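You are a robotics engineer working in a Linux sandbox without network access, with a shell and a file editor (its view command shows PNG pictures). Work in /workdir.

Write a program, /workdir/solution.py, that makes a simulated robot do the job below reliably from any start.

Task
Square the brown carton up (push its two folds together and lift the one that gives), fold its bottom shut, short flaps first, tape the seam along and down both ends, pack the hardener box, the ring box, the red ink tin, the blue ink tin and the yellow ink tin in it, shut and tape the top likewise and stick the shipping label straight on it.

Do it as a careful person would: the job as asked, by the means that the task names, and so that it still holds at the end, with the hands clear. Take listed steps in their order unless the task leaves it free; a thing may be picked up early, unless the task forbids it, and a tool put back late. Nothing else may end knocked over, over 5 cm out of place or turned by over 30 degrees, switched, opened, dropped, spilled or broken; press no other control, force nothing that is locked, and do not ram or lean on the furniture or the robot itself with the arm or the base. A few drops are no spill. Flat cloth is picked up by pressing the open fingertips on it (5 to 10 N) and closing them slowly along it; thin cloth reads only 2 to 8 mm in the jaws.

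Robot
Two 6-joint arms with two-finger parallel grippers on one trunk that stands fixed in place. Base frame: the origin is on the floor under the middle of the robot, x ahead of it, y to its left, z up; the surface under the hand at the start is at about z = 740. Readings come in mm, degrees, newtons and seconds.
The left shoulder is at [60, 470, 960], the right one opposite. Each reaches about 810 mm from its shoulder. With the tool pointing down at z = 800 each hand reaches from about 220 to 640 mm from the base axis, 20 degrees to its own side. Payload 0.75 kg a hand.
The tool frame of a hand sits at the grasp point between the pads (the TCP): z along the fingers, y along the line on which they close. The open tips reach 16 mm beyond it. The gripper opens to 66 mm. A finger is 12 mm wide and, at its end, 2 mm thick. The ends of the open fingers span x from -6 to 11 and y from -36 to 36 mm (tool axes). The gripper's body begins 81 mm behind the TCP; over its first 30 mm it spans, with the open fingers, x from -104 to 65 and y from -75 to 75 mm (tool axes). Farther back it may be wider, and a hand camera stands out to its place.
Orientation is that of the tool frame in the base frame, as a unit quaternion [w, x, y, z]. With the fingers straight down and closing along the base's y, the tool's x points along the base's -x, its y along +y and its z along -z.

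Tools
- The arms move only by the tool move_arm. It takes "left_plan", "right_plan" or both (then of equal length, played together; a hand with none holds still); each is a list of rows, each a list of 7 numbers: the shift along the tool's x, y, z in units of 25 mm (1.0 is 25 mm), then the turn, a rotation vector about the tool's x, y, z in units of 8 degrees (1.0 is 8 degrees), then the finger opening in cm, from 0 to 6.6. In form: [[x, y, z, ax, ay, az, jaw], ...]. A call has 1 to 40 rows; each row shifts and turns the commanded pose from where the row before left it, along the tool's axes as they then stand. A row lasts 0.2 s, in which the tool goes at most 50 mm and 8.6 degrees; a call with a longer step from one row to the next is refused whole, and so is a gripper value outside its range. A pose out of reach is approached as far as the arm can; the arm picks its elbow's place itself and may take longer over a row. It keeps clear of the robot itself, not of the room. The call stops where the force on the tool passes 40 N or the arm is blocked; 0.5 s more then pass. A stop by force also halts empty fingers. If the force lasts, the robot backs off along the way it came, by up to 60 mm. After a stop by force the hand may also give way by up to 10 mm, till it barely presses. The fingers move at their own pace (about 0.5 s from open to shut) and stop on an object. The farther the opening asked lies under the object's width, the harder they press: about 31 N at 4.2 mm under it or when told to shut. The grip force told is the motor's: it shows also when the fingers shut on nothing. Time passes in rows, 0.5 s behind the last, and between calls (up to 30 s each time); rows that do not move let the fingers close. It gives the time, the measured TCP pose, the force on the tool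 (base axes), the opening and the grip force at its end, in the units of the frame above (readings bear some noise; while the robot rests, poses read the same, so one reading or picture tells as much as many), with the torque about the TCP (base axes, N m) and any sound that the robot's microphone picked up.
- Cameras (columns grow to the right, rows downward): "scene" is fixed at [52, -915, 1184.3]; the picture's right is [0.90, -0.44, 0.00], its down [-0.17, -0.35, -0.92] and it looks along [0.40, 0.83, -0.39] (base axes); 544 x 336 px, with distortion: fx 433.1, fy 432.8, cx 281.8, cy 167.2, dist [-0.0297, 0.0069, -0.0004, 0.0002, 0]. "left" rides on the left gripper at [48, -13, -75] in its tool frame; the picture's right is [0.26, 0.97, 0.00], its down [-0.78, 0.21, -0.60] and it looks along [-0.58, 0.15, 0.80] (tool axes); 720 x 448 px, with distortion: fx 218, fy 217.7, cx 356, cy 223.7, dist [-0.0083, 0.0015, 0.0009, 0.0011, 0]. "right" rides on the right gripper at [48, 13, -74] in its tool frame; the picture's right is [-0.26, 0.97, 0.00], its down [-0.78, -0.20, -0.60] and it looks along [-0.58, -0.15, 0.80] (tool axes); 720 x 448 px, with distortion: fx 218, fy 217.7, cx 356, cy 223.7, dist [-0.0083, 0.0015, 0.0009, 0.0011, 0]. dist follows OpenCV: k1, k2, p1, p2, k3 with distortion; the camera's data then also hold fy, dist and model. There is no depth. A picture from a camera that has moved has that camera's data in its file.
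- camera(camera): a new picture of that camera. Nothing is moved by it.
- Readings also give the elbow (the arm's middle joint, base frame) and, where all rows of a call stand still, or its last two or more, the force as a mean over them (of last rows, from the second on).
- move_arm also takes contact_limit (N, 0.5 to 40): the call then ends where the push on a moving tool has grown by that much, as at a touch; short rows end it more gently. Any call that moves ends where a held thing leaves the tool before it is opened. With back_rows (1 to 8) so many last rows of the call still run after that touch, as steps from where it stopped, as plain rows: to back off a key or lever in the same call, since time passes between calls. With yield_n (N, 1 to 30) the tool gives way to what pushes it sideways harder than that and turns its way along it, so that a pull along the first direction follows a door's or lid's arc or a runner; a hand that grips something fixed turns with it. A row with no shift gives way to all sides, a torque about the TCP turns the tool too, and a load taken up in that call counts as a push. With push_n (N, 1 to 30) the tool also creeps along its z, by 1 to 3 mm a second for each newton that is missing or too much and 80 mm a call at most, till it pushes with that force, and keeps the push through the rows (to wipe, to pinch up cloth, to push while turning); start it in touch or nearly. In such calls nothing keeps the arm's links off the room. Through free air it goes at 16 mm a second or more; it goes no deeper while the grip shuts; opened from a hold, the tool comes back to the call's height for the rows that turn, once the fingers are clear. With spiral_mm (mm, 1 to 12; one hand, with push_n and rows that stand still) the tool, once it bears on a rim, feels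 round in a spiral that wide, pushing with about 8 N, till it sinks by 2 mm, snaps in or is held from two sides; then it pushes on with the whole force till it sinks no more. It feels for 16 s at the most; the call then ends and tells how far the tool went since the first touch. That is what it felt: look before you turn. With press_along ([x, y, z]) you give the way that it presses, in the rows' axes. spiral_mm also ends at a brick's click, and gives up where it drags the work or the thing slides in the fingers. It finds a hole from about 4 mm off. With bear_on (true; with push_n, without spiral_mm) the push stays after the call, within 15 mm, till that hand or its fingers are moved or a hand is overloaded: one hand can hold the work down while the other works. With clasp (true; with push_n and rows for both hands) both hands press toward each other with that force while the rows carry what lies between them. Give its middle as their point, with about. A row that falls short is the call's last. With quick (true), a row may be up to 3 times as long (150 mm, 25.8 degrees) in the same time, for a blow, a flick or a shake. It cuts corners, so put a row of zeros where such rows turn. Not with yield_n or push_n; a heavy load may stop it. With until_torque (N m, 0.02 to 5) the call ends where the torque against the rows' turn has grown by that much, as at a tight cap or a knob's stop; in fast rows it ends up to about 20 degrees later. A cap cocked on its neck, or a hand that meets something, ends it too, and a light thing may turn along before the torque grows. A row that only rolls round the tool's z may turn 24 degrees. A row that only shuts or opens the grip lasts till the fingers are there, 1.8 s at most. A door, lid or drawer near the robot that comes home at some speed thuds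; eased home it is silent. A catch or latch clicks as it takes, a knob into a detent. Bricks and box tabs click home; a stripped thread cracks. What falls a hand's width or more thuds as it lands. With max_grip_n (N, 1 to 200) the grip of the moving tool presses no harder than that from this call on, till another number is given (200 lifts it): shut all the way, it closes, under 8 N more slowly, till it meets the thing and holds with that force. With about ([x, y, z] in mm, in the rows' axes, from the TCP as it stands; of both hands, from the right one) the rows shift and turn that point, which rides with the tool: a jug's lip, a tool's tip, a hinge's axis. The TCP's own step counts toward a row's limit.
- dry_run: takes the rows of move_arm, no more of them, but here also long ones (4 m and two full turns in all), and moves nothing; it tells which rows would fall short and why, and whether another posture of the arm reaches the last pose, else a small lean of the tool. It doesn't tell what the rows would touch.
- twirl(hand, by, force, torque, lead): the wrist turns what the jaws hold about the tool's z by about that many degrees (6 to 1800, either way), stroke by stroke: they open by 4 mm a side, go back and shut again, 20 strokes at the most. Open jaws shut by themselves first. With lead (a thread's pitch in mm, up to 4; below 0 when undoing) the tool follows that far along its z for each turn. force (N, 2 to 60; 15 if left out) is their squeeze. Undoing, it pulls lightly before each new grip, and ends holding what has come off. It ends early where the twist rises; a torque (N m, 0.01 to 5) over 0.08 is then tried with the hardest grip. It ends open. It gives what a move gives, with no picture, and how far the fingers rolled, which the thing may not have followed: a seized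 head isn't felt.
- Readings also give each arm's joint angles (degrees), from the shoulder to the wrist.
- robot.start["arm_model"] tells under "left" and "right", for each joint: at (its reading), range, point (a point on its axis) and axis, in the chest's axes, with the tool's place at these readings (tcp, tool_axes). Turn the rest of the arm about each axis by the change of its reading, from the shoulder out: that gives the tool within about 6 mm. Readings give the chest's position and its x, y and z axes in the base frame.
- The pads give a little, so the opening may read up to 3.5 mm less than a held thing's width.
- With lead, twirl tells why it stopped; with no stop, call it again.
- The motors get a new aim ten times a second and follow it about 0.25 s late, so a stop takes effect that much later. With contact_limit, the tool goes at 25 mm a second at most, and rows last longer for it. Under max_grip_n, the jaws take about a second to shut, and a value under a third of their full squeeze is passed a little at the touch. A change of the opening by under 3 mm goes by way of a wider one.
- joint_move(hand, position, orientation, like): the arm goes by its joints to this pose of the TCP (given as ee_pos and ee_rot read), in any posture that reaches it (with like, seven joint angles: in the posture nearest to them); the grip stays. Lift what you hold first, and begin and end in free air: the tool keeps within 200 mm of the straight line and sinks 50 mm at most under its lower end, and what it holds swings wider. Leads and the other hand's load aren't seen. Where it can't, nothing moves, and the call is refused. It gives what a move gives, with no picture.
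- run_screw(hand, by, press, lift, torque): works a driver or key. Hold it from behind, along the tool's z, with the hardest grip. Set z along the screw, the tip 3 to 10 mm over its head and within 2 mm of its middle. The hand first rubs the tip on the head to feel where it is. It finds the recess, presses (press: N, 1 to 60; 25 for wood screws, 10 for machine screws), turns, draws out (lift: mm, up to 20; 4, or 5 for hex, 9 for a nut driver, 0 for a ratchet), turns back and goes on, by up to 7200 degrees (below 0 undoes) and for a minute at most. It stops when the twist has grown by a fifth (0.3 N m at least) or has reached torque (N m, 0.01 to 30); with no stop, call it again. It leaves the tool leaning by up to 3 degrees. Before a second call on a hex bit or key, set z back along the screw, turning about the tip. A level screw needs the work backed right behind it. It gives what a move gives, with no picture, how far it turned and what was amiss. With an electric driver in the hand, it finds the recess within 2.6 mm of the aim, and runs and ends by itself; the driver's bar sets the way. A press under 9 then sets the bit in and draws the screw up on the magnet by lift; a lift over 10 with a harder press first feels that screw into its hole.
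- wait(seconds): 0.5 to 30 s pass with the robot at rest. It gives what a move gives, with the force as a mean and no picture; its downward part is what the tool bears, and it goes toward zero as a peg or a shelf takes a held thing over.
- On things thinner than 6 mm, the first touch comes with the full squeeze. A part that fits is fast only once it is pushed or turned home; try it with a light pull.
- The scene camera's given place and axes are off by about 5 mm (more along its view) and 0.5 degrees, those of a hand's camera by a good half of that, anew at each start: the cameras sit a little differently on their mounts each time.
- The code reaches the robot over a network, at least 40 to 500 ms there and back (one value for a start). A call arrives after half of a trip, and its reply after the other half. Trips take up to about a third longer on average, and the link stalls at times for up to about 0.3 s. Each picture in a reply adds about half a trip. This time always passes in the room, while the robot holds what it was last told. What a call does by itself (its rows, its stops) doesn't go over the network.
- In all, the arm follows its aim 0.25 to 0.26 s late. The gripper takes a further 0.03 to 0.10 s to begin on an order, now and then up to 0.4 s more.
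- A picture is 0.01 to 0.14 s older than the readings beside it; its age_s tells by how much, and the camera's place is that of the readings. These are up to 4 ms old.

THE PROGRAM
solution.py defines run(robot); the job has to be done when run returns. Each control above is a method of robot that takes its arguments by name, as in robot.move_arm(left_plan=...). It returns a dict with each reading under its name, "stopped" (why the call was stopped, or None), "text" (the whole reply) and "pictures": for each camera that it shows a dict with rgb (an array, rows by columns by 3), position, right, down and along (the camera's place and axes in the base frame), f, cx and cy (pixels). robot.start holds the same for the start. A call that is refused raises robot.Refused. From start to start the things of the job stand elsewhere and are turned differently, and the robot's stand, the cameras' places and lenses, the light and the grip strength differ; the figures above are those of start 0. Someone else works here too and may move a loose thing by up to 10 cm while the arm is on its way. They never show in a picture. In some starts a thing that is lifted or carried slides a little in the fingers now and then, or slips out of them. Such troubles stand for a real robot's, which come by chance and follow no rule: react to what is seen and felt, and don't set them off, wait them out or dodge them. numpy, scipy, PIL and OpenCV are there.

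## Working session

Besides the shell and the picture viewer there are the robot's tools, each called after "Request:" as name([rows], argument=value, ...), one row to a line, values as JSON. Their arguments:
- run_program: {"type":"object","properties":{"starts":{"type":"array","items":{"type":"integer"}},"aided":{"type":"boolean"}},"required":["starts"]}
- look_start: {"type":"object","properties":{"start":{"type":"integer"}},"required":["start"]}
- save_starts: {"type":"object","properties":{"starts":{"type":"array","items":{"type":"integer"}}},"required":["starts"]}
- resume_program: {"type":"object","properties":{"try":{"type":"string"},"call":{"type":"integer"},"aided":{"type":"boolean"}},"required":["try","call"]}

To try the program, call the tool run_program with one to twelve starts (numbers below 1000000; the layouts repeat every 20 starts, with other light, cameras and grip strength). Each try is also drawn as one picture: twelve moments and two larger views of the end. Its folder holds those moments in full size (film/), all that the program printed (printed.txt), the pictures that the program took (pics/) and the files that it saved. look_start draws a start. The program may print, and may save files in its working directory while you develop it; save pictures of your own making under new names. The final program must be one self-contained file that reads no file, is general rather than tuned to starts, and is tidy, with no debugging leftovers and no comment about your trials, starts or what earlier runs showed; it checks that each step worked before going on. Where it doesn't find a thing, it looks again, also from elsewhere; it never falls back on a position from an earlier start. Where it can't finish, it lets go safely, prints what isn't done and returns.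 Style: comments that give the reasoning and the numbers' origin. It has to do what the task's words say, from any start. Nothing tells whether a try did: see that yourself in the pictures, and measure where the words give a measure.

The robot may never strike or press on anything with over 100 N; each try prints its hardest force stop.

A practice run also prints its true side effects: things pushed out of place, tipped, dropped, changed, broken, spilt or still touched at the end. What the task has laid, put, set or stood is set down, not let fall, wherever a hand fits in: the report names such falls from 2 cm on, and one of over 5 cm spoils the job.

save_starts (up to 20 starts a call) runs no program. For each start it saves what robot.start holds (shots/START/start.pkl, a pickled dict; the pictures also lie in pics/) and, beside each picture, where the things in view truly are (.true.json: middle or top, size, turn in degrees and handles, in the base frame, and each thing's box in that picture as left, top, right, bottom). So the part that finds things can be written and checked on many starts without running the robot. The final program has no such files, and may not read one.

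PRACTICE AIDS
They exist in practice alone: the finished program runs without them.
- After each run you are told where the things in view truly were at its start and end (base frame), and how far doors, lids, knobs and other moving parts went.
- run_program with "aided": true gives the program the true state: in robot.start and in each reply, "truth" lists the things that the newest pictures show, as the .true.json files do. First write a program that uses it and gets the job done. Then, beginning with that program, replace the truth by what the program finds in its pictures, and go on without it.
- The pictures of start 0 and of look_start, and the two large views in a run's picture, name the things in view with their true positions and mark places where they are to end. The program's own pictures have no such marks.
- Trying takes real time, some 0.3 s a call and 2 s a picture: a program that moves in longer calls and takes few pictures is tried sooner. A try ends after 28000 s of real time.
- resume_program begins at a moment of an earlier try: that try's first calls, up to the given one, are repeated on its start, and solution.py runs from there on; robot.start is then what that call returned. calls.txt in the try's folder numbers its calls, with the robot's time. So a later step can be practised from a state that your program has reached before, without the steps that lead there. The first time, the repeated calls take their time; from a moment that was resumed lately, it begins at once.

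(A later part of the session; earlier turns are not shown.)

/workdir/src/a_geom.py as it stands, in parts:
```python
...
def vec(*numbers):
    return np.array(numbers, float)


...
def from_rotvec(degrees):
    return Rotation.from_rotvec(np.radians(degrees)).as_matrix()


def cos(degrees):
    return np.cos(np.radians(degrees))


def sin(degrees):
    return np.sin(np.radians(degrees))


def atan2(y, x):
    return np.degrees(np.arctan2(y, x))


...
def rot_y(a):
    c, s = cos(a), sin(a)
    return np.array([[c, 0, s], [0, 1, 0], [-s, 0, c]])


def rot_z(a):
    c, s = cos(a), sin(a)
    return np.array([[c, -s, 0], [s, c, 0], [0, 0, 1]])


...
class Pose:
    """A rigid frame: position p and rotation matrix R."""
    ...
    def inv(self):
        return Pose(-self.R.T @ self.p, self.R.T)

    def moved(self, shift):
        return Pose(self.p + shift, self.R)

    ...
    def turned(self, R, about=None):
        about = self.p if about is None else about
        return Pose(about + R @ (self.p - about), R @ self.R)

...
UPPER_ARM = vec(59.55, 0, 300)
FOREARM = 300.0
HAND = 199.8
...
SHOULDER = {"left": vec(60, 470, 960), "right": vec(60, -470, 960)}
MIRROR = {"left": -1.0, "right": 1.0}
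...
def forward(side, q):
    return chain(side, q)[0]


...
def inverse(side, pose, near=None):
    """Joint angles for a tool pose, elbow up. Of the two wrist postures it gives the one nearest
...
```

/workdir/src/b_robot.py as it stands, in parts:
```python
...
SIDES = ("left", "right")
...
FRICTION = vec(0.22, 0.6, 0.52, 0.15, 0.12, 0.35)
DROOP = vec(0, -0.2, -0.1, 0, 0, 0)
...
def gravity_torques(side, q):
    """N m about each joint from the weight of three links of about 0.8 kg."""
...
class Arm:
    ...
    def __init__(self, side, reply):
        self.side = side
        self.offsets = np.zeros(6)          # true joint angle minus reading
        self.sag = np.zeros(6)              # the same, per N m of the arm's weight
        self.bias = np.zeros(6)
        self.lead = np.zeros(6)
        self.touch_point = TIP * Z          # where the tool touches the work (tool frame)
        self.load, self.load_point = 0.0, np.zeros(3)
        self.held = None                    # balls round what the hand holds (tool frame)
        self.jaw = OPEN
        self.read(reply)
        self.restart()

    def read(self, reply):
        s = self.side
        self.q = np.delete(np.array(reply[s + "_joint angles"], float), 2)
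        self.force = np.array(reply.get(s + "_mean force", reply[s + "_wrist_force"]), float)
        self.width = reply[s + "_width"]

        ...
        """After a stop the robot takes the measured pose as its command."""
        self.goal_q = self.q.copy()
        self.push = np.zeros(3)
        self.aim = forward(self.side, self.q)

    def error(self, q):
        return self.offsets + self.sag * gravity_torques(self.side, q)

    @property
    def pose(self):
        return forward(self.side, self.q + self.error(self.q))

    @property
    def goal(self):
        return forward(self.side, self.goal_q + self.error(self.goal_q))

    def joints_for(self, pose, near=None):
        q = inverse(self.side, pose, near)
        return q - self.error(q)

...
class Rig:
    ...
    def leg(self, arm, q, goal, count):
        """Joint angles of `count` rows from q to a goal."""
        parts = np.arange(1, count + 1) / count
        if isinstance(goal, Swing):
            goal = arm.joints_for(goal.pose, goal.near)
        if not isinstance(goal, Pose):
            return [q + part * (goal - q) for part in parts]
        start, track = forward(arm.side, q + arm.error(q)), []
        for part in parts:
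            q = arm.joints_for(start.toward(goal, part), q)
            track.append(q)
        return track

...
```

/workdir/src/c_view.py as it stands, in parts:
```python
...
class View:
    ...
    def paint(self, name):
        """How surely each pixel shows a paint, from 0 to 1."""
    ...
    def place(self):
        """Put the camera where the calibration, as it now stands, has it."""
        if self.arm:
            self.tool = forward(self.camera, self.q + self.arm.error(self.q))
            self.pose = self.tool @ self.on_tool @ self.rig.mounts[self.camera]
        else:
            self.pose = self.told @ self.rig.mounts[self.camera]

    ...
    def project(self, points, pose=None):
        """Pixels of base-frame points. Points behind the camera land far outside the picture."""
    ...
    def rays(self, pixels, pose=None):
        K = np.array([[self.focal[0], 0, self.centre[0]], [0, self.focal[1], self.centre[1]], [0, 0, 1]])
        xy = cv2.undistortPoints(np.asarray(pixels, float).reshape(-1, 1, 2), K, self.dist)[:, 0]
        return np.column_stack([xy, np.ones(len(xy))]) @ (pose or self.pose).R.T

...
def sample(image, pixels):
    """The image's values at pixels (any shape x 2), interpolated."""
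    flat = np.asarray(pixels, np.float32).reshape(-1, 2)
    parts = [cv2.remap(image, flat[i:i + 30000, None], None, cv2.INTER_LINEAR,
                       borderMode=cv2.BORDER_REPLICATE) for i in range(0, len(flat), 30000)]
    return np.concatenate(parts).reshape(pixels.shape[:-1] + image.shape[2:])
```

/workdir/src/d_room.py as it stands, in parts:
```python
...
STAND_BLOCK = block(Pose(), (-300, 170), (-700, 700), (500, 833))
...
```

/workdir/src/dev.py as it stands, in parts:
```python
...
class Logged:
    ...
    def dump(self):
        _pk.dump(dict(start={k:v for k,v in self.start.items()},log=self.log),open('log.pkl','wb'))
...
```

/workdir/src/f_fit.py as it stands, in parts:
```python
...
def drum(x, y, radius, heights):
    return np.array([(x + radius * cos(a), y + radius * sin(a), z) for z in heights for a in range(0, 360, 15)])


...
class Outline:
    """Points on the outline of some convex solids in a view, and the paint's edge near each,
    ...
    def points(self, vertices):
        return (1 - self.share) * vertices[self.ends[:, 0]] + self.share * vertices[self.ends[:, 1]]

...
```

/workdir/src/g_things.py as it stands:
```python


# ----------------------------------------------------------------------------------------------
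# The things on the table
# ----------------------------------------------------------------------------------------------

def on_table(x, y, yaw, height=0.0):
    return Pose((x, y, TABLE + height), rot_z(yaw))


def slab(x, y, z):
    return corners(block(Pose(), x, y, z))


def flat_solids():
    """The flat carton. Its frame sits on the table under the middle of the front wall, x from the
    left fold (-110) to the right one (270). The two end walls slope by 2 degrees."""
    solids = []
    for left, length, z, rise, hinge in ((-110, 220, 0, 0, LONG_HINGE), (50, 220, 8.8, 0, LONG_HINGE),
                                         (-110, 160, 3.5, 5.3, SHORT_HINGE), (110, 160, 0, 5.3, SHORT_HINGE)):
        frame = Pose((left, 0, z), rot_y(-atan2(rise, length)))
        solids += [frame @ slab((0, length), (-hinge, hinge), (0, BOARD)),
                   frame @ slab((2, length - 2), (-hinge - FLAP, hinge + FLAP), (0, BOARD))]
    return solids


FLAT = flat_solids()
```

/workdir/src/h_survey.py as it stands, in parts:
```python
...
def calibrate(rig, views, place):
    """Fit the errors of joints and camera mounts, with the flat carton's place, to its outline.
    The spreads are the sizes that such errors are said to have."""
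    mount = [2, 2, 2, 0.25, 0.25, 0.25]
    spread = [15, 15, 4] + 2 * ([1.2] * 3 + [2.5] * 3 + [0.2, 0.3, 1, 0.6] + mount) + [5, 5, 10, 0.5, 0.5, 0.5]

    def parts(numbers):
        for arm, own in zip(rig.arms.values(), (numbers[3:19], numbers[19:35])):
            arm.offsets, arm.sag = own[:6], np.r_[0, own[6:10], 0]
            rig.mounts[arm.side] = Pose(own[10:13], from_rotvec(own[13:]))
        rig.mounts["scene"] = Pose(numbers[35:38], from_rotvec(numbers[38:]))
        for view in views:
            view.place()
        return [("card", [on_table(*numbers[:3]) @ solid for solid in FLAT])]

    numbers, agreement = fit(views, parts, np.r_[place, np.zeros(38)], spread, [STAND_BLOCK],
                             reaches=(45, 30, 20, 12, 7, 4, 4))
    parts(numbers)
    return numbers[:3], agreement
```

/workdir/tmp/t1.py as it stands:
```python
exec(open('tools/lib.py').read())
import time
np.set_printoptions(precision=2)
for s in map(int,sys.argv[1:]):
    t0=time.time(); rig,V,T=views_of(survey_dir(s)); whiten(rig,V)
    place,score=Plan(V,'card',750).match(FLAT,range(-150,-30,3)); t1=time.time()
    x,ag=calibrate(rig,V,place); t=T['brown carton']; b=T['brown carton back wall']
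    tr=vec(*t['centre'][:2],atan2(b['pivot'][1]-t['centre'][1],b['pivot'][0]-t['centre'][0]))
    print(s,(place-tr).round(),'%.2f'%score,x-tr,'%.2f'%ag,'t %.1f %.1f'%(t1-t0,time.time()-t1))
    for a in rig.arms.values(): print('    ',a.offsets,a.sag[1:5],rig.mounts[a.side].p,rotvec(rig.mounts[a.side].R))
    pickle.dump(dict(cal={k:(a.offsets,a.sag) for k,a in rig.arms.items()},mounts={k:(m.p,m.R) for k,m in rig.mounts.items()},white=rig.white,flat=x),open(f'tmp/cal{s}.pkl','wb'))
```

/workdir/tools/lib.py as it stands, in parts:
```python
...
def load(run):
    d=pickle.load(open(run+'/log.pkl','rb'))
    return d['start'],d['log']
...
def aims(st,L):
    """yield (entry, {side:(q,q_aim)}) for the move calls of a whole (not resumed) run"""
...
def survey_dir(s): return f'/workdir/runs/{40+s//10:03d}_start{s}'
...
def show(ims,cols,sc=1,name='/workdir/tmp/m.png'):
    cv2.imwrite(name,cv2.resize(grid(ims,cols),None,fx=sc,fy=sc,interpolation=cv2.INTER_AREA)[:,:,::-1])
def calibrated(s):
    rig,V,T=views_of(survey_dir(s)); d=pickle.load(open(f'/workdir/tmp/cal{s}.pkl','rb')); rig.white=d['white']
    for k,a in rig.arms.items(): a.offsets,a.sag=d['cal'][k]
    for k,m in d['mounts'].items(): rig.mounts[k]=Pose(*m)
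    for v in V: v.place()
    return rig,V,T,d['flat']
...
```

View /workdir/tmp/m.png

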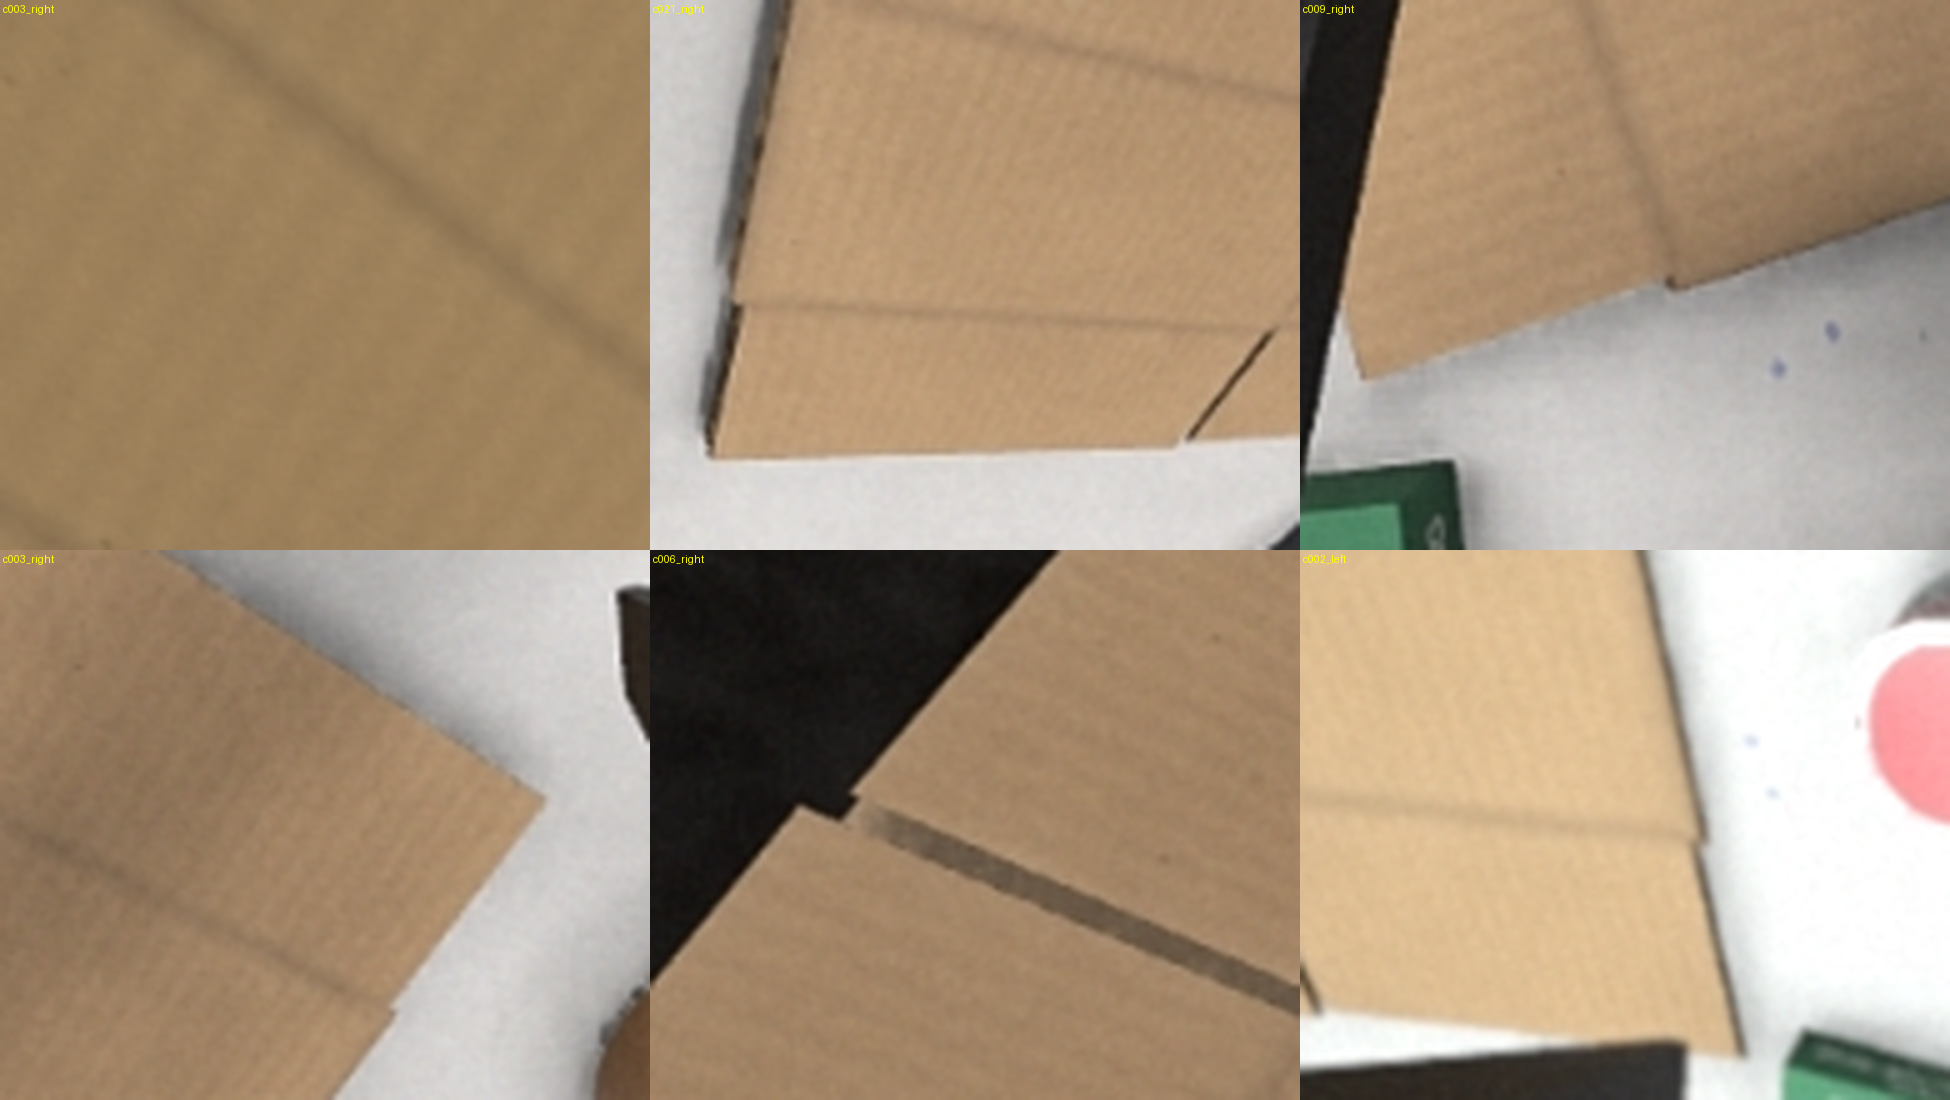

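```bash
cd /workdir; export OMP_NUM_THREADS=1; sed -i 's/slab((2, length - 2)/slab((BOARD, length - BOARD)/' src/g_things.py; (python3 tmp/t1.py 0 1 2 3 4 5 6 7 8 9 > tmp/o1 &  python3 tmp/t1.py 10 11 12 13 14 15 16 17 18 19 > tmp/o2; wait); cat tmp/o1 tmp/o2 | grep -v '^   ' | cut -d']' -f2,3 | paste - -
cat > tmp/t4.py <<'E'
exec(open('tools/lib.py').read())
np.set_printoptions(precision=2)
for s in map(int,sys.argv[1:]):
    rig,V,T,x=calibrated(s); F=on_table(*x); sol=[F@a for a in FLAT]
    t=T['brown carton']; b=T['brown carton back wall']; tr=vec(*t['centre'][:2],atan2(b['pivot'][1]-t['centre'][1],b['pivot'][0]-t['centre'][0]))
    st,L=load(survey_dir(s)); AIM={e['n']:o for e,o in aims(st,L)}
    O=[]
    for v in V[:16]:
        p0=v.pose
        def parts(n):
            v.pose=p0@Pose(n[:3],from_rotvec(n[3:])); return [('card',sol)]
        n,ag=fit([v],parts,np.zeros(6),[4,4,4,1,1,1],[STAND_BLOCK],(7,4)); parts(n)
        O.append(Outline(v,sol,'card',4,[STAND_BLOCK])); v.g=gravity_torques(v.camera,v.q)
        q,qa=AIM[max(k for k in AIM if k<v.n)][v.camera]; v.d=np.clip((qa-q-DROOP)/FRICTION,-1,1)
    vert=np.vstack(FLAT)
    for mode in ('','B','G','S','I','BG'):
        def res(z):
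            vv=on_table(*(x+z[:3]*[15,15,4]))@vert; r=[]
            for o in O:
                v=o.view; w=z[3:43] if v.camera=='left' else z[43:83]
                dq=w[:6]*([1.2]*3+[2.5]*3)+np.r_[0,w[6:10]*[.2,.3,1,.6],0]*v.g
                if 'B' in mode: dq=dq+w[16:22]*0.5*v.d
                if 'G' in mode: dq=dq+w[22:28]*0.5*np.tanh(v.g/0.05)
                tool=forward(v.camera,v.q+dq)
                if 'S' in mode: tool=tool.turned(from_rotvec([w[28],w[29],0]),SHOULDER[v.camera]).moved(w[30:33]*5)
                u=v.project(o.points(vv)[o.found],tool@v.on_tool@Pose(w[10:13]*2,from_rotvec(w[13:16]*.25)))
                if 'I' in mode: u=u+(u-v.centre)*w[33]*.01+w[34:36]*2
                r.append(((u-o.edge[o.found])*o.normal[o.found]).sum(1))
            m=np.concatenate(r); res.m=m
            return np.r_[0.4*np.sign(m)*np.sqrt(np.log1p((m/.7)**2)),z]
        r=least_squares(res,np.zeros(83),max_nfev=25); z=r.x; res(z)
        ex={'B':np.r_[z[19:25],z[59:65]]*.5,'G':np.r_[z[26:30],z[66:70]]*.5,'S':np.r_[z[31:36],z[71:76]],'I':np.r_[z[36:39],z[76:79]]}.get(mode,'')
        print(s,'%2s'%mode,'cost %.0f med %.2f'%(r.cost,np.median(np.abs(res.m))),x+z[:3]*[15,15,4]-tr,ex)
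E
(python3 tmp/t4.py 0 14 > tmp/o1 &  python3 tmp/t4.py 7 13 > tmp/o2; wait); cat tmp/o1 tmp/o2
```

```text
 0.67 [-7.61  1.82  0.39] 0.90 t 0.8 5.7	 0.61 [ 1.66 -0.5  -0.28] 0.92 t 1.0 5.3
 0.61 [-0.1   1.35  0.85] 0.89 t 0.8 6.2	 0.65 [2.2  5.27 1.12] 0.91 t 0.9 6.1
 0.65 [0.55 0.03 0.49] 0.92 t 0.8 5.9	 0.49 [-3.11  3.38  0.16] 0.97 t 0.9 5.6
 0.73 [-5.93  0.55  0.22] 0.94 t 0.8 5.1	 0.55 [ 9.26 -2.02  0.59] 0.91 t 0.8 5.9
 0.60 [-5.2  -1.31  0.  ] 0.92 t 0.8 7.1	 0.65 [-0.26 -3.76 -0.47] 0.91 t 0.9 5.6
 0.64 [-3.44 -1.22 -0.23] 0.92 t 0.8 5.4	 0.68 [-2.2   0.6   0.01] 0.94 t 0.9 5.4
 0.62 [-3.38  0.12  0.32] 0.93 t 0.8 5.7	 0.62 [-8.49  3.03 -0.09] 0.90 t 0.9 6.0
 0.64 [2.07 7.21 1.16] 0.95 t 0.9 5.9	 0.67 [-2.61 -1.21 -0.22] 0.91 t 0.8 5.5
 0.51 [-5.04 -2.03 -0.33] 0.90 t 0.9 6.0	 0.61 [-1.99  2.27  0.46] 0.91 t 0.8 5.6
 0.62 [-2.26  2.87  0.26] 0.91 t 0.8 7.2	 0.59 [-3.01 -1.71  0.22] 0.87 t 0.9 5.7
0    cost 129 med 0.56 [-7.82  1.45  0.35] 
0  B cost 115 med 0.49 [-3.25  2.92  0.12] [ 0.01 -0.07 -0.06 -0.23  0.01  0.33  0.16 -0.02 -0.06 -0.22 -0.04 -0.1 ]
0  G cost 126 med 0.55 [-7.87  2.57  0.36] [ 0.06 -0.06  0.31  0.16  0.01 -0.06  0.18  0.07]
0  S cost 103 med 0.41 [-2.83  2.68 -0.06] [ 0.16 -0.9  -0.26 -1.21 -1.37 -0.35 -0.58  0.16  1.19 -0.8 ]
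0  I cost 127 med 0.53 [-7.63  2.27  0.35] [ 0.05 -0.42 -0.46  0.52  0.18  0.67]
0 BG cost 112 med 0.46 [-4.75  3.72  0.25] 
14    cost 107 med 0.43 [2.26 7.39 1.19] 
14  B cost 96 med 0.38 [4.   5.31 0.9 ] [-0.17 -0.04 -0.09 -0.18 -0.11 -0.1   0.02  0.03  0.11 -0.11  0.04 -0.18]
14  G cost 103 med 0.41 [1.55 7.26 1.09] [-0.02 -0.03 -0.02  0.11 -0.15  0.04  0.2   0.19]
14  S cost 99 med 0.42 [3.47 6.04 0.88] [ 0.12 -0.2   0.21 -0.62  0.09 -0.3   0.15 -0.24  0.64 -0.29]
14  I cost 103 med 0.39 [1.94 7.98 1.15] [ 0.18  0.06 -0.59  0.44  0.16  0.66]
14 BG cost 94 med 0.37 [3.4  4.83 0.92] 
7    cost 95 med 0.44 [ 9.31 -2.14  0.62] 
7  B cost 86 med 0.36 [10.97 -4.18  0.21] [-0.11  0.27  0.04 -0.43 -0.18 -0.21 -0.01  0.02  0.02 -0.01 -0.03 -0.14]
7  G cost 94 med 0.43 [ 9.14 -2.07  0.51] [ 0.11 -0.01 -0.08 -0.05 -0.02 -0.1   0.04  0.19]
7  S cost 76 med 0.32 [10.34 -1.24 -0.  ] [-0.17 -0.57  0.3  -0.73 -0.63  0.08 -0.11 -0.32  0.71 -1.34]
7  I cost 91 med 0.41 [ 9.34 -2.22  0.63] [ 0.06 -0.21  0.03  0.79 -0.52  0.23]
7 BG cost 83 med 0.35 [ 9.63 -3.74  0.07] 
13    cost 118 med 0.52 [-8.41  2.9  -0.12] 
13  B cost 108 med 0.50 [-7.17  2.74 -0.16] [ 0.06 -0.05 -0.25 -0.13 -0.27  0.17  0.11 -0.08 -0.16 -0.18 -0.22 -0.  ]
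13  G cost 108 med 0.46 [-9.4   3.01 -0.24] [-0.12  0.08  0.11  0.09  0.07 -0.07  0.32  0.32]
13  S cost 107 med 0.42 [-8.46 -0.06 -0.52] [ 0.   -0.61  0.02 -0.46  0.34 -0.62  0.34 -0.02  0.53 -0.13]
13  I cost 112 med 0.49 [-8.34  2.58 -0.14] [-0.16  0.07 -0.49  0.5  -0.73  0.51]
13 BG cost 102 med 0.46 [-8.83  2.53 -0.32] 
```

```bash
cd /workdir; export OMP_NUM_THREADS=1; cat > tmp/t5.py <<'E'
# collect edge observations (per-view free pose) incl. items at truth
exec(open('tools/lib.py').read())
for s in map(int,sys.argv[1:]):
    rig,V,T,x=calibrated(s); F=on_table(*x)
    t=T['brown carton']; b=T['brown carton back wall']; tr=vec(*t['centre'][:2],atan2(b['pivot'][1]-t['centre'][1],b['pivot'][0]-t['centre'][0]))
    G=on_table(*tr)@F.inv()
    st,L=load(survey_dir(s)); AIM={e['n']:o for e,o in aims(st,L)}
    P=[('card',[on_table(*tr)@a for a in FLAT])]
    for n,p in (('hardener box','orange'),('ring box','green')):
        t=T[n]; a,b,c=t['size']; P.append((p,[on_table(*t['centre'][:2],t['yaw'])@slab((-a/2,a/2),(-b/2,b/2),(0,c))]))
    for v in V: v.pose=G@v.pose
    for k,t in T.items():
        if k[0]=='ink tin':
            p=max(('red','blue','yellow'),key=lambda p:sum(float(sample(v.paint(p),v.project(vec(*t['centre'][:2],780)[None]))[0]) for v in V)); P.append((p,[drum(*t['centre'][:2],22,[780])]))
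    O=[]
    for v in V[:16]:
        p0=v.pose
        def parts(n):
            v.pose=p0@Pose(n[:3],from_rotvec(n[3:])); return P
        n,ag=fit([v],parts,np.zeros(6),[4,4,4,1,1,1],[STAND_BLOCK],(10,7,4)); parts(n)
        os_=[(Outline(v,sol,p,4,[STAND_BLOCK]),np.vstack(sol)) for p,sol in P]
        q,qa=AIM[max(k for k in AIM if k<v.n)][v.camera]
        e=np.vstack([o.edge[o.found] for o,_ in os_]); nn=np.vstack([o.normal[o.found] for o,_ in os_])
        O.append(dict(side=v.camera,q=v.q,g=gravity_torques(v.camera,v.q),d=np.clip((qa-q-DROOP)/FRICTION,-1,1),on=(v.on_tool.p,v.on_tool.R),P=np.vstack([o.points(w)[o.found] for o,w in os_]),e=v.rays(e,Pose())[:,:2],n=nn,k=np.concatenate([np.full(o.found.sum(),i) for i,(o,_) in enumerate(os_)])))
    pickle.dump(O,open(f'tmp/obs{s}.pkl','wb'))
E
(python3 tmp/t5.py 0 1 2 3 4 5 6 7 8 9 &  python3 tmp/t5.py 10 11 12 13 14 15 16 17 18 19; wait)
cat > tmp/t6.py <<'E'
exec(open('tools/lib.py').read())
np.set_printoptions(precision=2)
def fk(side,q,e):
    s=MIRROR[side]; E=lambda k: Pose(e[6*k:6*k+3],from_rotvec(e[6*k+3:6*k+6])) if e[6*k:6*k+6].any() else Pose()
    T=Pose(SHOULDER[side])@E(0)@Pose(R=rot_z(s*q[0]))@E(1)@Pose(R=rot_y(q[1]))@E(2)@Pose(UPPER_ARM,rot_y(q[2]))@E(3)@Pose(FOREARM*Z,rot_z(s*q[3]))@E(4)@Pose(R=rot_y(q[4]))@E(5)@Pose(HAND*Z,rot_z(s*q[5]))
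    return T
modes={'':0,'back':6,'grav':6,'scale':6,'sincos':12,'E0':6,'E1':6,'E2':6,'E3':6,'E4':6,'E5':6,'I':3}
for mode in sys.argv[1].split(','):
  C=[];Zs=[]
  for s in (0,2,3,7,8,13,14,16,19):
    O=pickle.load(open(f'tmp/obs{s}.pkl','rb'))
    for side in SIDES:
        def res(w):
            r=[]; z=w[16:]
            for o in O:
                if o['side']!=side: continue
                q=o['q']; dq=w[:6]*([1.2]*3+[2.5]*3)+np.r_[0,w[6:10]*[.2,.3,1,.6],0]*o['g']; e=np.zeros(36)
                if mode=='back': dq=dq+z*.5*o['d']
                if mode=='grav': dq=dq+z*.5*np.tanh(o['g']/.05)
                if mode=='scale': dq=dq+z*q*.01
                if mode=='sincos': dq=dq+z[:6]*sin(q)+z[6:]*cos(q)
                if mode[:1]=='E': k=int(mode[1]); e[6*k:6*k+6]=z*[5,5,5,1,1,1]
                c=(fk(side,q+dq,e)@Pose(*o['on'])@Pose(w[10:13]*2,from_rotvec(w[13:16]*.25))).inv()@o['P']; u=c[:,:2]/c[:,2:]
                if mode=='I': u=u*(1+z[0]*.01)+z[1:]*.01
                r.append(((u-o['e'])*o['n']).sum(1)*218)
            m=np.concatenate(r); res.m=m
            return np.r_[0.4*np.sign(m)*np.sqrt(np.log1p((m/.7)**2)),w]
        r=least_squares(res,np.zeros(16+modes[mode]),max_nfev=30); C.append(r.cost); Zs.append(r.x[16:] if mode else r.x[6:])
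  Zs=np.array(Zs); print('%7s'%mode,'%.1f'%np.mean(C),np.round(C).astype(int)); print('     L',Zs[::2].mean(0),'R',Zs[1::2].mean(0),'sd',(Zs[::2].std(0)+Zs[1::2].std(0))/2)
E
(python3 tmp/t6.py ,back,grav,scale,sincos,I > tmp/o1 &  python3 tmp/t6.py E0,E1,E2,E3,E4,E5 > tmp/o2; wait); cat tmp/o1 tmp/o2
```

```text
        111.1 [130 105 110 100 107 152  84 141 100 120  91 160 103 120  89 119  95  72]
     L [ 0.07  0.04 -0.22 -0.51  1.21  0.05 -0.21 -0.33  0.36  0.14] R [ 0.13 -0.33  0.51  0.36 -0.04  0.27 -0.23  0.4   0.14  0.08] sd [0.41 0.25 0.53 0.68 0.9  0.73 1.54 0.68 0.59 0.46]
   back 93.6 [103  83  92  89  97 118  78  93  96  92  83 137  87 111  84  90  87  63]
     L [-0.15 -0.14  0.01 -0.22 -0.06  0.09] R [ 0.08  0.09  0.01 -0.27 -0.01 -0.21] sd [0.22 0.51 0.22 0.26 0.23 0.28]
   grav 106.2 [130 102 109  90 107 138  82 120  98 117  91 146 103 111  86 117  95  71]
     L [ 0.    0.07 -0.04  0.01 -0.03  0.  ] R [-0.   -0.04  0.17  0.42  0.29  0.  ] sd [0.   0.2  0.15 0.44 0.54 0.  ]
  scale 101.4 [104  95 104  95  97 134  81 122  97 113  83 143  92 114  88 106  88  69]
     L [-0.3   0.24  0.44  0.16  0.18  0.05] R [-0.1   0.06  0.11 -0.3  -0.02 -0.12] sd [0.47 0.51 0.35 0.37 0.34 0.11]
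 sincos 95.2 [100  88  92  86  92 130  76 119  93 105  80 135  86 110  83  92  84  62]
     L [ 0.18  0.18  0.11  0.15  0.29  0.02  0.36 -0.27 -0.41  0.08 -0.26  0.06] R [-0.14 -0.07  0.69 -0.28 -0.1  -0.13  0.19  0.27  0.14  0.32  0.2  -0.08] sd [0.44 0.5  0.62 0.34 0.44 0.16 0.16 0.32 0.36 0.45 0.18 0.17]
      I 108.5 [128 103 109  96 106 144  82 137  98 119  90 155 102 120  86 116  95  69]
     L [ 0.01 -0.17 -0.03] R [-0.08 -0.    0.27] sd [0.47 0.5  0.45]
     E0 79.7 [ 87  79  82  67  91  93  74  52  96  93  80 100  83  71  82  72  81  54]
     L [ 0.39 -0.28  0.02  0.18 -0.08  0.01] R [-0.38  0.45 -0.59  0.03 -0.23  0.14] sd [1.01 0.4  0.44 0.2  0.38 0.31]
     E1 102.1 [105 102 103  89  94 141  81 129  97 117  81 146  89 113  86 108  86  71]
     L [ 0.36 -0.01  0.49  0.19  0.01  0.05] R [-0.23  0.28 -0.35  0.03 -0.13  0.22] sd [0.52 0.26 0.8  0.3  0.4  0.39]
     E2 101.9 [116 102 108  87  94 133  83 117  97 115  80 144  96 103  87 115  86  71]
     L [ 0.05 -0.03  0.4   0.04  0.05 -0.05] R [-0.27  0.15 -0.15  0.03 -0.02  0.26] sd [0.36 0.39 0.54 0.16 0.25 0.3 ]
     E3 103.1 [103 103 104  92  96 143  82 124  97 116  85 145  95 112  86 111  91  70]
     L [-0.05 -0.15  0.43 -0.09 -0.    0.01] R [ 0.09  0.27  0.05  0.09  0.33 -0.15] sd [0.56 0.3  0.48 0.11 0.2  0.33]
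     E4 101.9 [101 102  99  93  97 139  79 124  99 111  84 144  94 111  88 106  92  71]
     L [ 0.05 -0.22  0.59 -0.06  0.07  0.02] R [-0.2   0.36 -0.21  0.04 -0.11 -0.16] sd [0.34 0.56 0.55 0.17 0.22 0.35]
     E5 102.2 [116 100 102  91 103 133  79 124  95 109  87 134 101 109  87 106  91  71]
     L [-0.51 -0.08  0.05 -0.03  0.07  0.1 ] R [-0.09  0.35 -0.09 -0.27 -0.1   0.01] sd [0.74 0.44 0.51 0.26 0.22 0.34]
```

```bash
cd /workdir; export OMP_NUM_THREADS=1; python3 - <<'E'
s=open('tmp/t6.py').read()
s=s.replace("z=w[16:]","z=w[22:]").replace("e=np.zeros(36)\n","e=np.zeros(36); e[:6]=w[16:22]*[5,5,5,.5,.5,.01]\n").replace("np.zeros(16+modes","np.zeros(22+modes").replace("r.x[16:] if mode else r.x[6:]","r.x[22:] if mode else r.x")
s=s.replace("  Zs=np.array(Zs);","  Zs=np.array(Zs); mode or print(Zs[:,16:21]*[5,5,5,.5,.5]);")
open('tmp/t6.py','w').write(s)
E
(python3 tmp/t6.py ,back,grav,scale,sincos > tmp/o1 &  python3 tmp/t6.py I,E1,E2,E3,E4,E5 > tmp/o2; wait); cat tmp/o1 tmp/o2; python3 - <<'E'
exec(open('/workdir/tools/lib.py').read())
for s in (0,7,13):
    st,L=load(survey_dir(s)); print(st['chest position'],st['chest axes'],L[6]['reply']['chest position'])
    r=L[6]['reply']
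    for k in SIDES: print(forward(k,np.delete(r[k+'_joint angles'],2)).p-r[k+'_ee_pos'])
E
```

```text
[[  2.56  -4.61  -0.91   0.42  -0.49]
 [  2.77   2.16  -6.27   0.04  -0.65]
 [  8.05   2.3    2.32  -0.19   0.33]
 [ -6.7    4.91  -1.7   -0.01  -0.19]
 [  4.09  -1.94   1.8    0.04  -0.02]
 [ -7.29   1.44  -3.67   0.1    0.06]
 [ -5.48  -0.15  -0.01   0.15  -0.32]
 [-11.14   4.15  -7.31   0.22   0.06]
 [  1.35  -1.25  -4.81   0.19   0.15]
 [  3.26   2.38  -0.4    0.1   -0.38]
 [  1.21  -1.33   1.66   0.08  -0.31]
 [  9.95  -1.37  -0.97  -0.38   0.35]
 [  3.4   -1.92   0.48   0.27  -0.19]
 [ -9.24   0.88  -3.26  -0.04   0.1 ]
 [  3.23  -0.1   -0.34   0.27   0.21]
 [  1.49  -0.08  -0.67   0.35  -1.1 ]
 [ -0.75  -3.45   1.05   0.2   -0.03]
 [  0.82   5.51  -2.13  -0.14  -0.08]]
        80.2 [ 88  80  82  67  91  93  74  53  96  93  80 100  83  71  82  74  81  54]
     L [-0.02 -0.24  0.23  0.    0.18 -0.28  0.14 -0.04 -0.04 -0.1   1.25 -0.08 -0.41 -0.42  0.22  0.03  0.39 -0.28  0.03  0.32 -0.15  0.  ] R [ 0.28 -0.53  0.3  -0.41 -0.28 -0.08  0.27  0.13  0.29  0.06  0.38 -0.01 -0.41 -0.07 -0.06 -0.12 -0.36  0.44 -0.59  0.05 -0.41  0.  ] sd [0.63 0.35 0.26 0.96 0.61 0.96 0.15 0.19 0.16 0.24 0.53 0.59 1.36 0.62 0.57 0.39 1.01 0.41 0.43 0.36 0.68 0.01]
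   back 76.9 [87 74 78 65 90 86 71 52 92 90 77 93 80 67 80 69 78 53]
     L [-0.07  0.03  0.09 -0.08 -0.02  0.15] R [ 0.05 -0.07 -0.07 -0.19 -0.04 -0.08] sd [0.09 0.17 0.17 0.15 0.15 0.14]
   grav 78.3 [88 77 81 67 91 86 74 51 95 93 79 92 82 68 81 71 81 54]
     L [-0.   -0.06  0.08  0.23 -0.1   0.  ] R [-0.   -0.18  0.06  0.24  0.25  0.  ] sd [0.   0.11 0.11 0.16 0.13 0.  ]
  scale 77.2 [87 76 78 65 90 83 73 50 93 91 77 94 81 69 79 70 77 54]
     L [-0.17  0.39  0.4   0.29  0.26  0.08] R [-0.18  0.18 -0.51 -0.06 -0.18 -0.02] sd [0.15 0.25 0.25 0.35 0.16 0.06]
 sincos 74.3 [86 71 76 65 88 79 71 49 90 87 75 86 79 66 78 64 74 53]
     L [ 0.29  0.1  -0.1   0.15  0.25  0.07  0.39 -0.34 -0.42 -0.14 -0.32  0.06] R [-0.18 -0.11  0.17 -0.08 -0.11 -0.12  0.16 -0.1   0.39  0.16  0.24 -0.14] sd [0.12 0.21 0.25 0.25 0.3  0.09 0.13 0.26 0.15 0.15 0.11 0.1 ]
      I 78.3 [86 78 82 67 87 86 73 51 95 93 79 93 83 71 79 74 79 54]
     L [ 0.24 -0.06 -0.28] R [ 0.1  -0.27 -0.03] sd [0.27 0.27 0.32]
     E1 77.6 [88 75 79 65 90 87 73 51 94 91 79 99 81 65 81 68 78 53]
     L [-0.    0.09  0.07  0.1  -0.06  0.01] R [-0.25  0.09 -0.33 -0.17 -0.2   0.16] sd [0.34 0.22 0.26 0.11 0.19 0.31]
     E2 77.1 [88 73 81 65 90 85 73 52 94 91 77 93 81 64 81 68 79 53]
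     L [-0.11  0.18  0.24 -0.   -0.05 -0.03] R [-0.23  0.16 -0.35 -0.   -0.15  0.14] sd [0.17 0.18 0.23 0.05 0.15 0.12]
     E3 77.2 [87 74 80 66 90 85 74 52 94 91 79 94 81 66 80 66 79 53]
     L [ 0.06  0.13 -0.09 -0.03  0.07 -0.01] R [-0.26  0.2  -0.26  0.11  0.27 -0.15] sd [0.21 0.18 0.31 0.08 0.16 0.33]
     E4 78.1 [88 75 80 66 90 90 72 52 94 92 78 97 83 68 80 67 80 54]
     L [-0.1  -0.09 -0.02  0.02  0.06  0.  ] R [-0.25  0.21 -0.34  0.01 -0.09 -0.15] sd [0.15 0.19 0.32 0.05 0.21 0.33]
     E5 77.7 [88 78 81 66 89 90 72 51 93 87 77 92 82 66 81 73 80 54]
     L [-0.09 -0.01 -0.12  0.12  0.07  0.09] R [-0.28  0.24 -0.09 -0.12 -0.09 -0.03] sd [0.32 0.26 0.49 0.17 0.22 0.33]
[0.0, 0.1, 960.0] [[1.0, 0.0, 0.0], [0.0, 1.0, 0.0], [0.0, 0.0, 1.0]] [0.0, 0.1, 960.0]
[-0.1 -0.1  0.4]
[-0.2 -0.3  0.2]
[0.1, -0.1, 960.2] [[1.0, 0.0, 0.0], [0.0, 1.0, 0.0], [0.0, 0.0, 1.0]] [0.1, -0.1, 960.2]
[-0.4 -0.2  0.2]
[-0.5  0.3  0.1]
[0.0, -0.1, 960.0] [[1.0, -0.0002, 0.0], [0.0002, 1.0, 0.0], [0.0, 0.0, 1.0]] [0.0, -0.1, 960.0]
[ 0.  -0.3 -0.1]
[-0.3  0.2  0.2]
```

```bash
cd /workdir; export OMP_NUM_THREADS=1; python3 - <<'E'
p='src/b_robot.py'; s=open(p).read()
s=s.replace('''        self.bias = np.zeros(6)
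        self.lead''','''        self.base = Pose()                  # how the whole arm is off its given place
        self.bias = np.zeros(6)
        self.lead''')
s=s.replace('''    @property
    def pose(self):
        return forward(self.side, self.q + self.error(self.q))
''','''    def true(self, q):
        return self.base @ forward(self.side, q + self.error(q))

    @property
    def pose(self):
        return self.true(self.q)
''')
s=s.replace("return forward(self.side, self.goal_q + self.error(self.goal_q))","return self.true(self.goal_q)")
s=s.replace("q = inverse(self.side, pose, near)\n        return","q = inverse(self.side, self.base.inv() @ pose, near)\n        return")
s=s.replace("start, track = forward(arm.side, q + arm.error(q)), []","start, track = arm.true(q), []")
open(p,'w').write(s)
p='src/c_view.py'; s=open(p).read()
s=s.replace("self.tool = forward(self.camera, self.q + self.arm.error(self.q))","self.tool = self.arm.true(self.q)")
open(p,'w').write(s)
p='src/h_survey.py'; s=open(p).read()
a=s.index("    mount = ["); 
s=s[:a]+'''    joints, sag, base, mount = [1.2] * 3 + [2.5] * 3, [0.1, 0.15, 0.5, 0.3], [5, 5, 5, 0.3, 0.3], [2, 2, 3] + [0.2] * 3
    spread = [30, 30, 8] + 2 * (joints + sag + base + mount) + [5, 5, 10, 0.5, 0.5, 0.5]

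    def parts(numbers):
        _, left, right, scene = np.split(numbers, [3, 24, 45])
        for arm, own in ((rig.left, left), (rig.right, right)):
            arm.offsets, arm.sag = own[:6], np.r_[0, own[6:10], 0]
            arm.base = Pose(own[10:13]).turned(from_rotvec(np.r_[own[13:15], 0]), SHOULDER[arm.side])
            rig.mounts[arm.side] = Pose(own[15:18], from_rotvec(own[18:]))
        rig.mounts["scene"] = Pose(scene[:3], from_rotvec(scene[3:]))
        for view in views:
            view.place()
        return [("card", [on_table(*numbers[:3]) @ solid for solid in FLAT])]

    numbers, agreement = fit(views, parts, np.r_[place, np.zeros(48)], spread, [STAND_BLOCK],
                             reaches=(45, 30, 20, 12, 7, 4, 4))
    parts(numbers)
    return numbers[:3], agreement
'''
open(p,'w').write(s)
for p in ('tmp/t1.py',):
    s=open(p).read(); s=s.replace("(a.offsets,a.sag) for","(a.offsets,a.sag,(a.base.p,a.base.R)) for"); open(p,'w').write(s)
p='tools/lib.py'; s=open(p).read(); s=s.replace("a.offsets,a.sag=d['cal'][k]","a.offsets,a.sag,b=d['cal'][k]; a.base=Pose(*b)"); open(p,'w').write(s)
E
(python3 tmp/t1.py 0 1 2 3 4 5 6 7 8 9 > tmp/o1 &  python3 tmp/t1.py 10 11 12 13 14 15 16 17 18 19 > tmp/o2; wait); cat tmp/o1 tmp/o2 | grep -v '^   ' | cut -d']' -f2,3 | paste - -
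cat > tmp/t7.py <<'E'
exec(open('tools/lib.py').read())
ims=[]
for s in (0,3,7,13):
    rig,V,T,x=calibrated(s)
    for k in SIDES:
        W=[v for v in V if v.camera==k]; im=np.max([v.rgb for v in W],0); v=W[0]; z=4
        im=cv2.resize(im,None,fx=z,fy=z,interpolation=cv2.INTER_CUBIC)
        for sg in (-1,1):
            for u in v.project(v.tool@[(x,sg*(rig.arms[k].width/2+y),16) for x in (-6,6) for y in (0,2)]): cv2.circle(im,tuple(np.int32(np.round((u+.5)*z-.5))),2,(255,0,0),-1)
        ims.append(im[135*z:235*z,240*z:480*z])
show(ims,2,1)
E
python3 tmp/t7.py
```

```text
 0.67 [-1.57  3.37  0.1 ] 0.94 t 0.7 5.8	 0.61 [ 3.44  0.9  -0.31] 0.93 t 0.7 5.3
 0.61 [-1.88 -1.16  0.35] 0.90 t 0.7 5.9	 0.65 [0.41 4.42 0.51] 0.91 t 0.7 6.1
 0.65 [-0.02 -1.56 -0.01] 0.93 t 0.7 6.5	 0.49 [-1.87  3.51  0.14] 0.96 t 0.8 6.3
 0.73 [-3.86 -0.77  0.11] 0.96 t 0.7 5.7	 0.55 [8.26 0.81 0.03] 0.93 t 0.7 6.2
 0.60 [-3.44 -0.4  -0.06] 0.92 t 0.8 7.2	 0.65 [ 1.52  0.02 -0.52] 0.91 t 0.7 6.0
 0.64 [-1.11  2.22  0.06] 0.93 t 0.7 5.8	 0.68 [0.96 2.21 0.05] 0.95 t 0.7 5.1
 0.62 [-3.17 -1.22  0.03] 0.93 t 0.7 5.7	 0.62 [-5.7   2.55 -0.09] 0.92 t 0.7 6.0
 0.64 [1.69 2.29 0.58] 0.96 t 0.7 6.1	 0.67 [ 0.65  0.32 -0.21] 0.93 t 0.7 5.9
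 0.51 [-3.24  0.99  0.04] 0.91 t 0.7 6.5	 0.61 [-2.85  0.22  0.09] 0.92 t 0.7 6.1
 0.62 [1.29 1.75 0.19] 0.92 t 0.7 5.8	 0.59 [-2.06 -1.86 -0.02] 0.92 t 0.7 6.1
```

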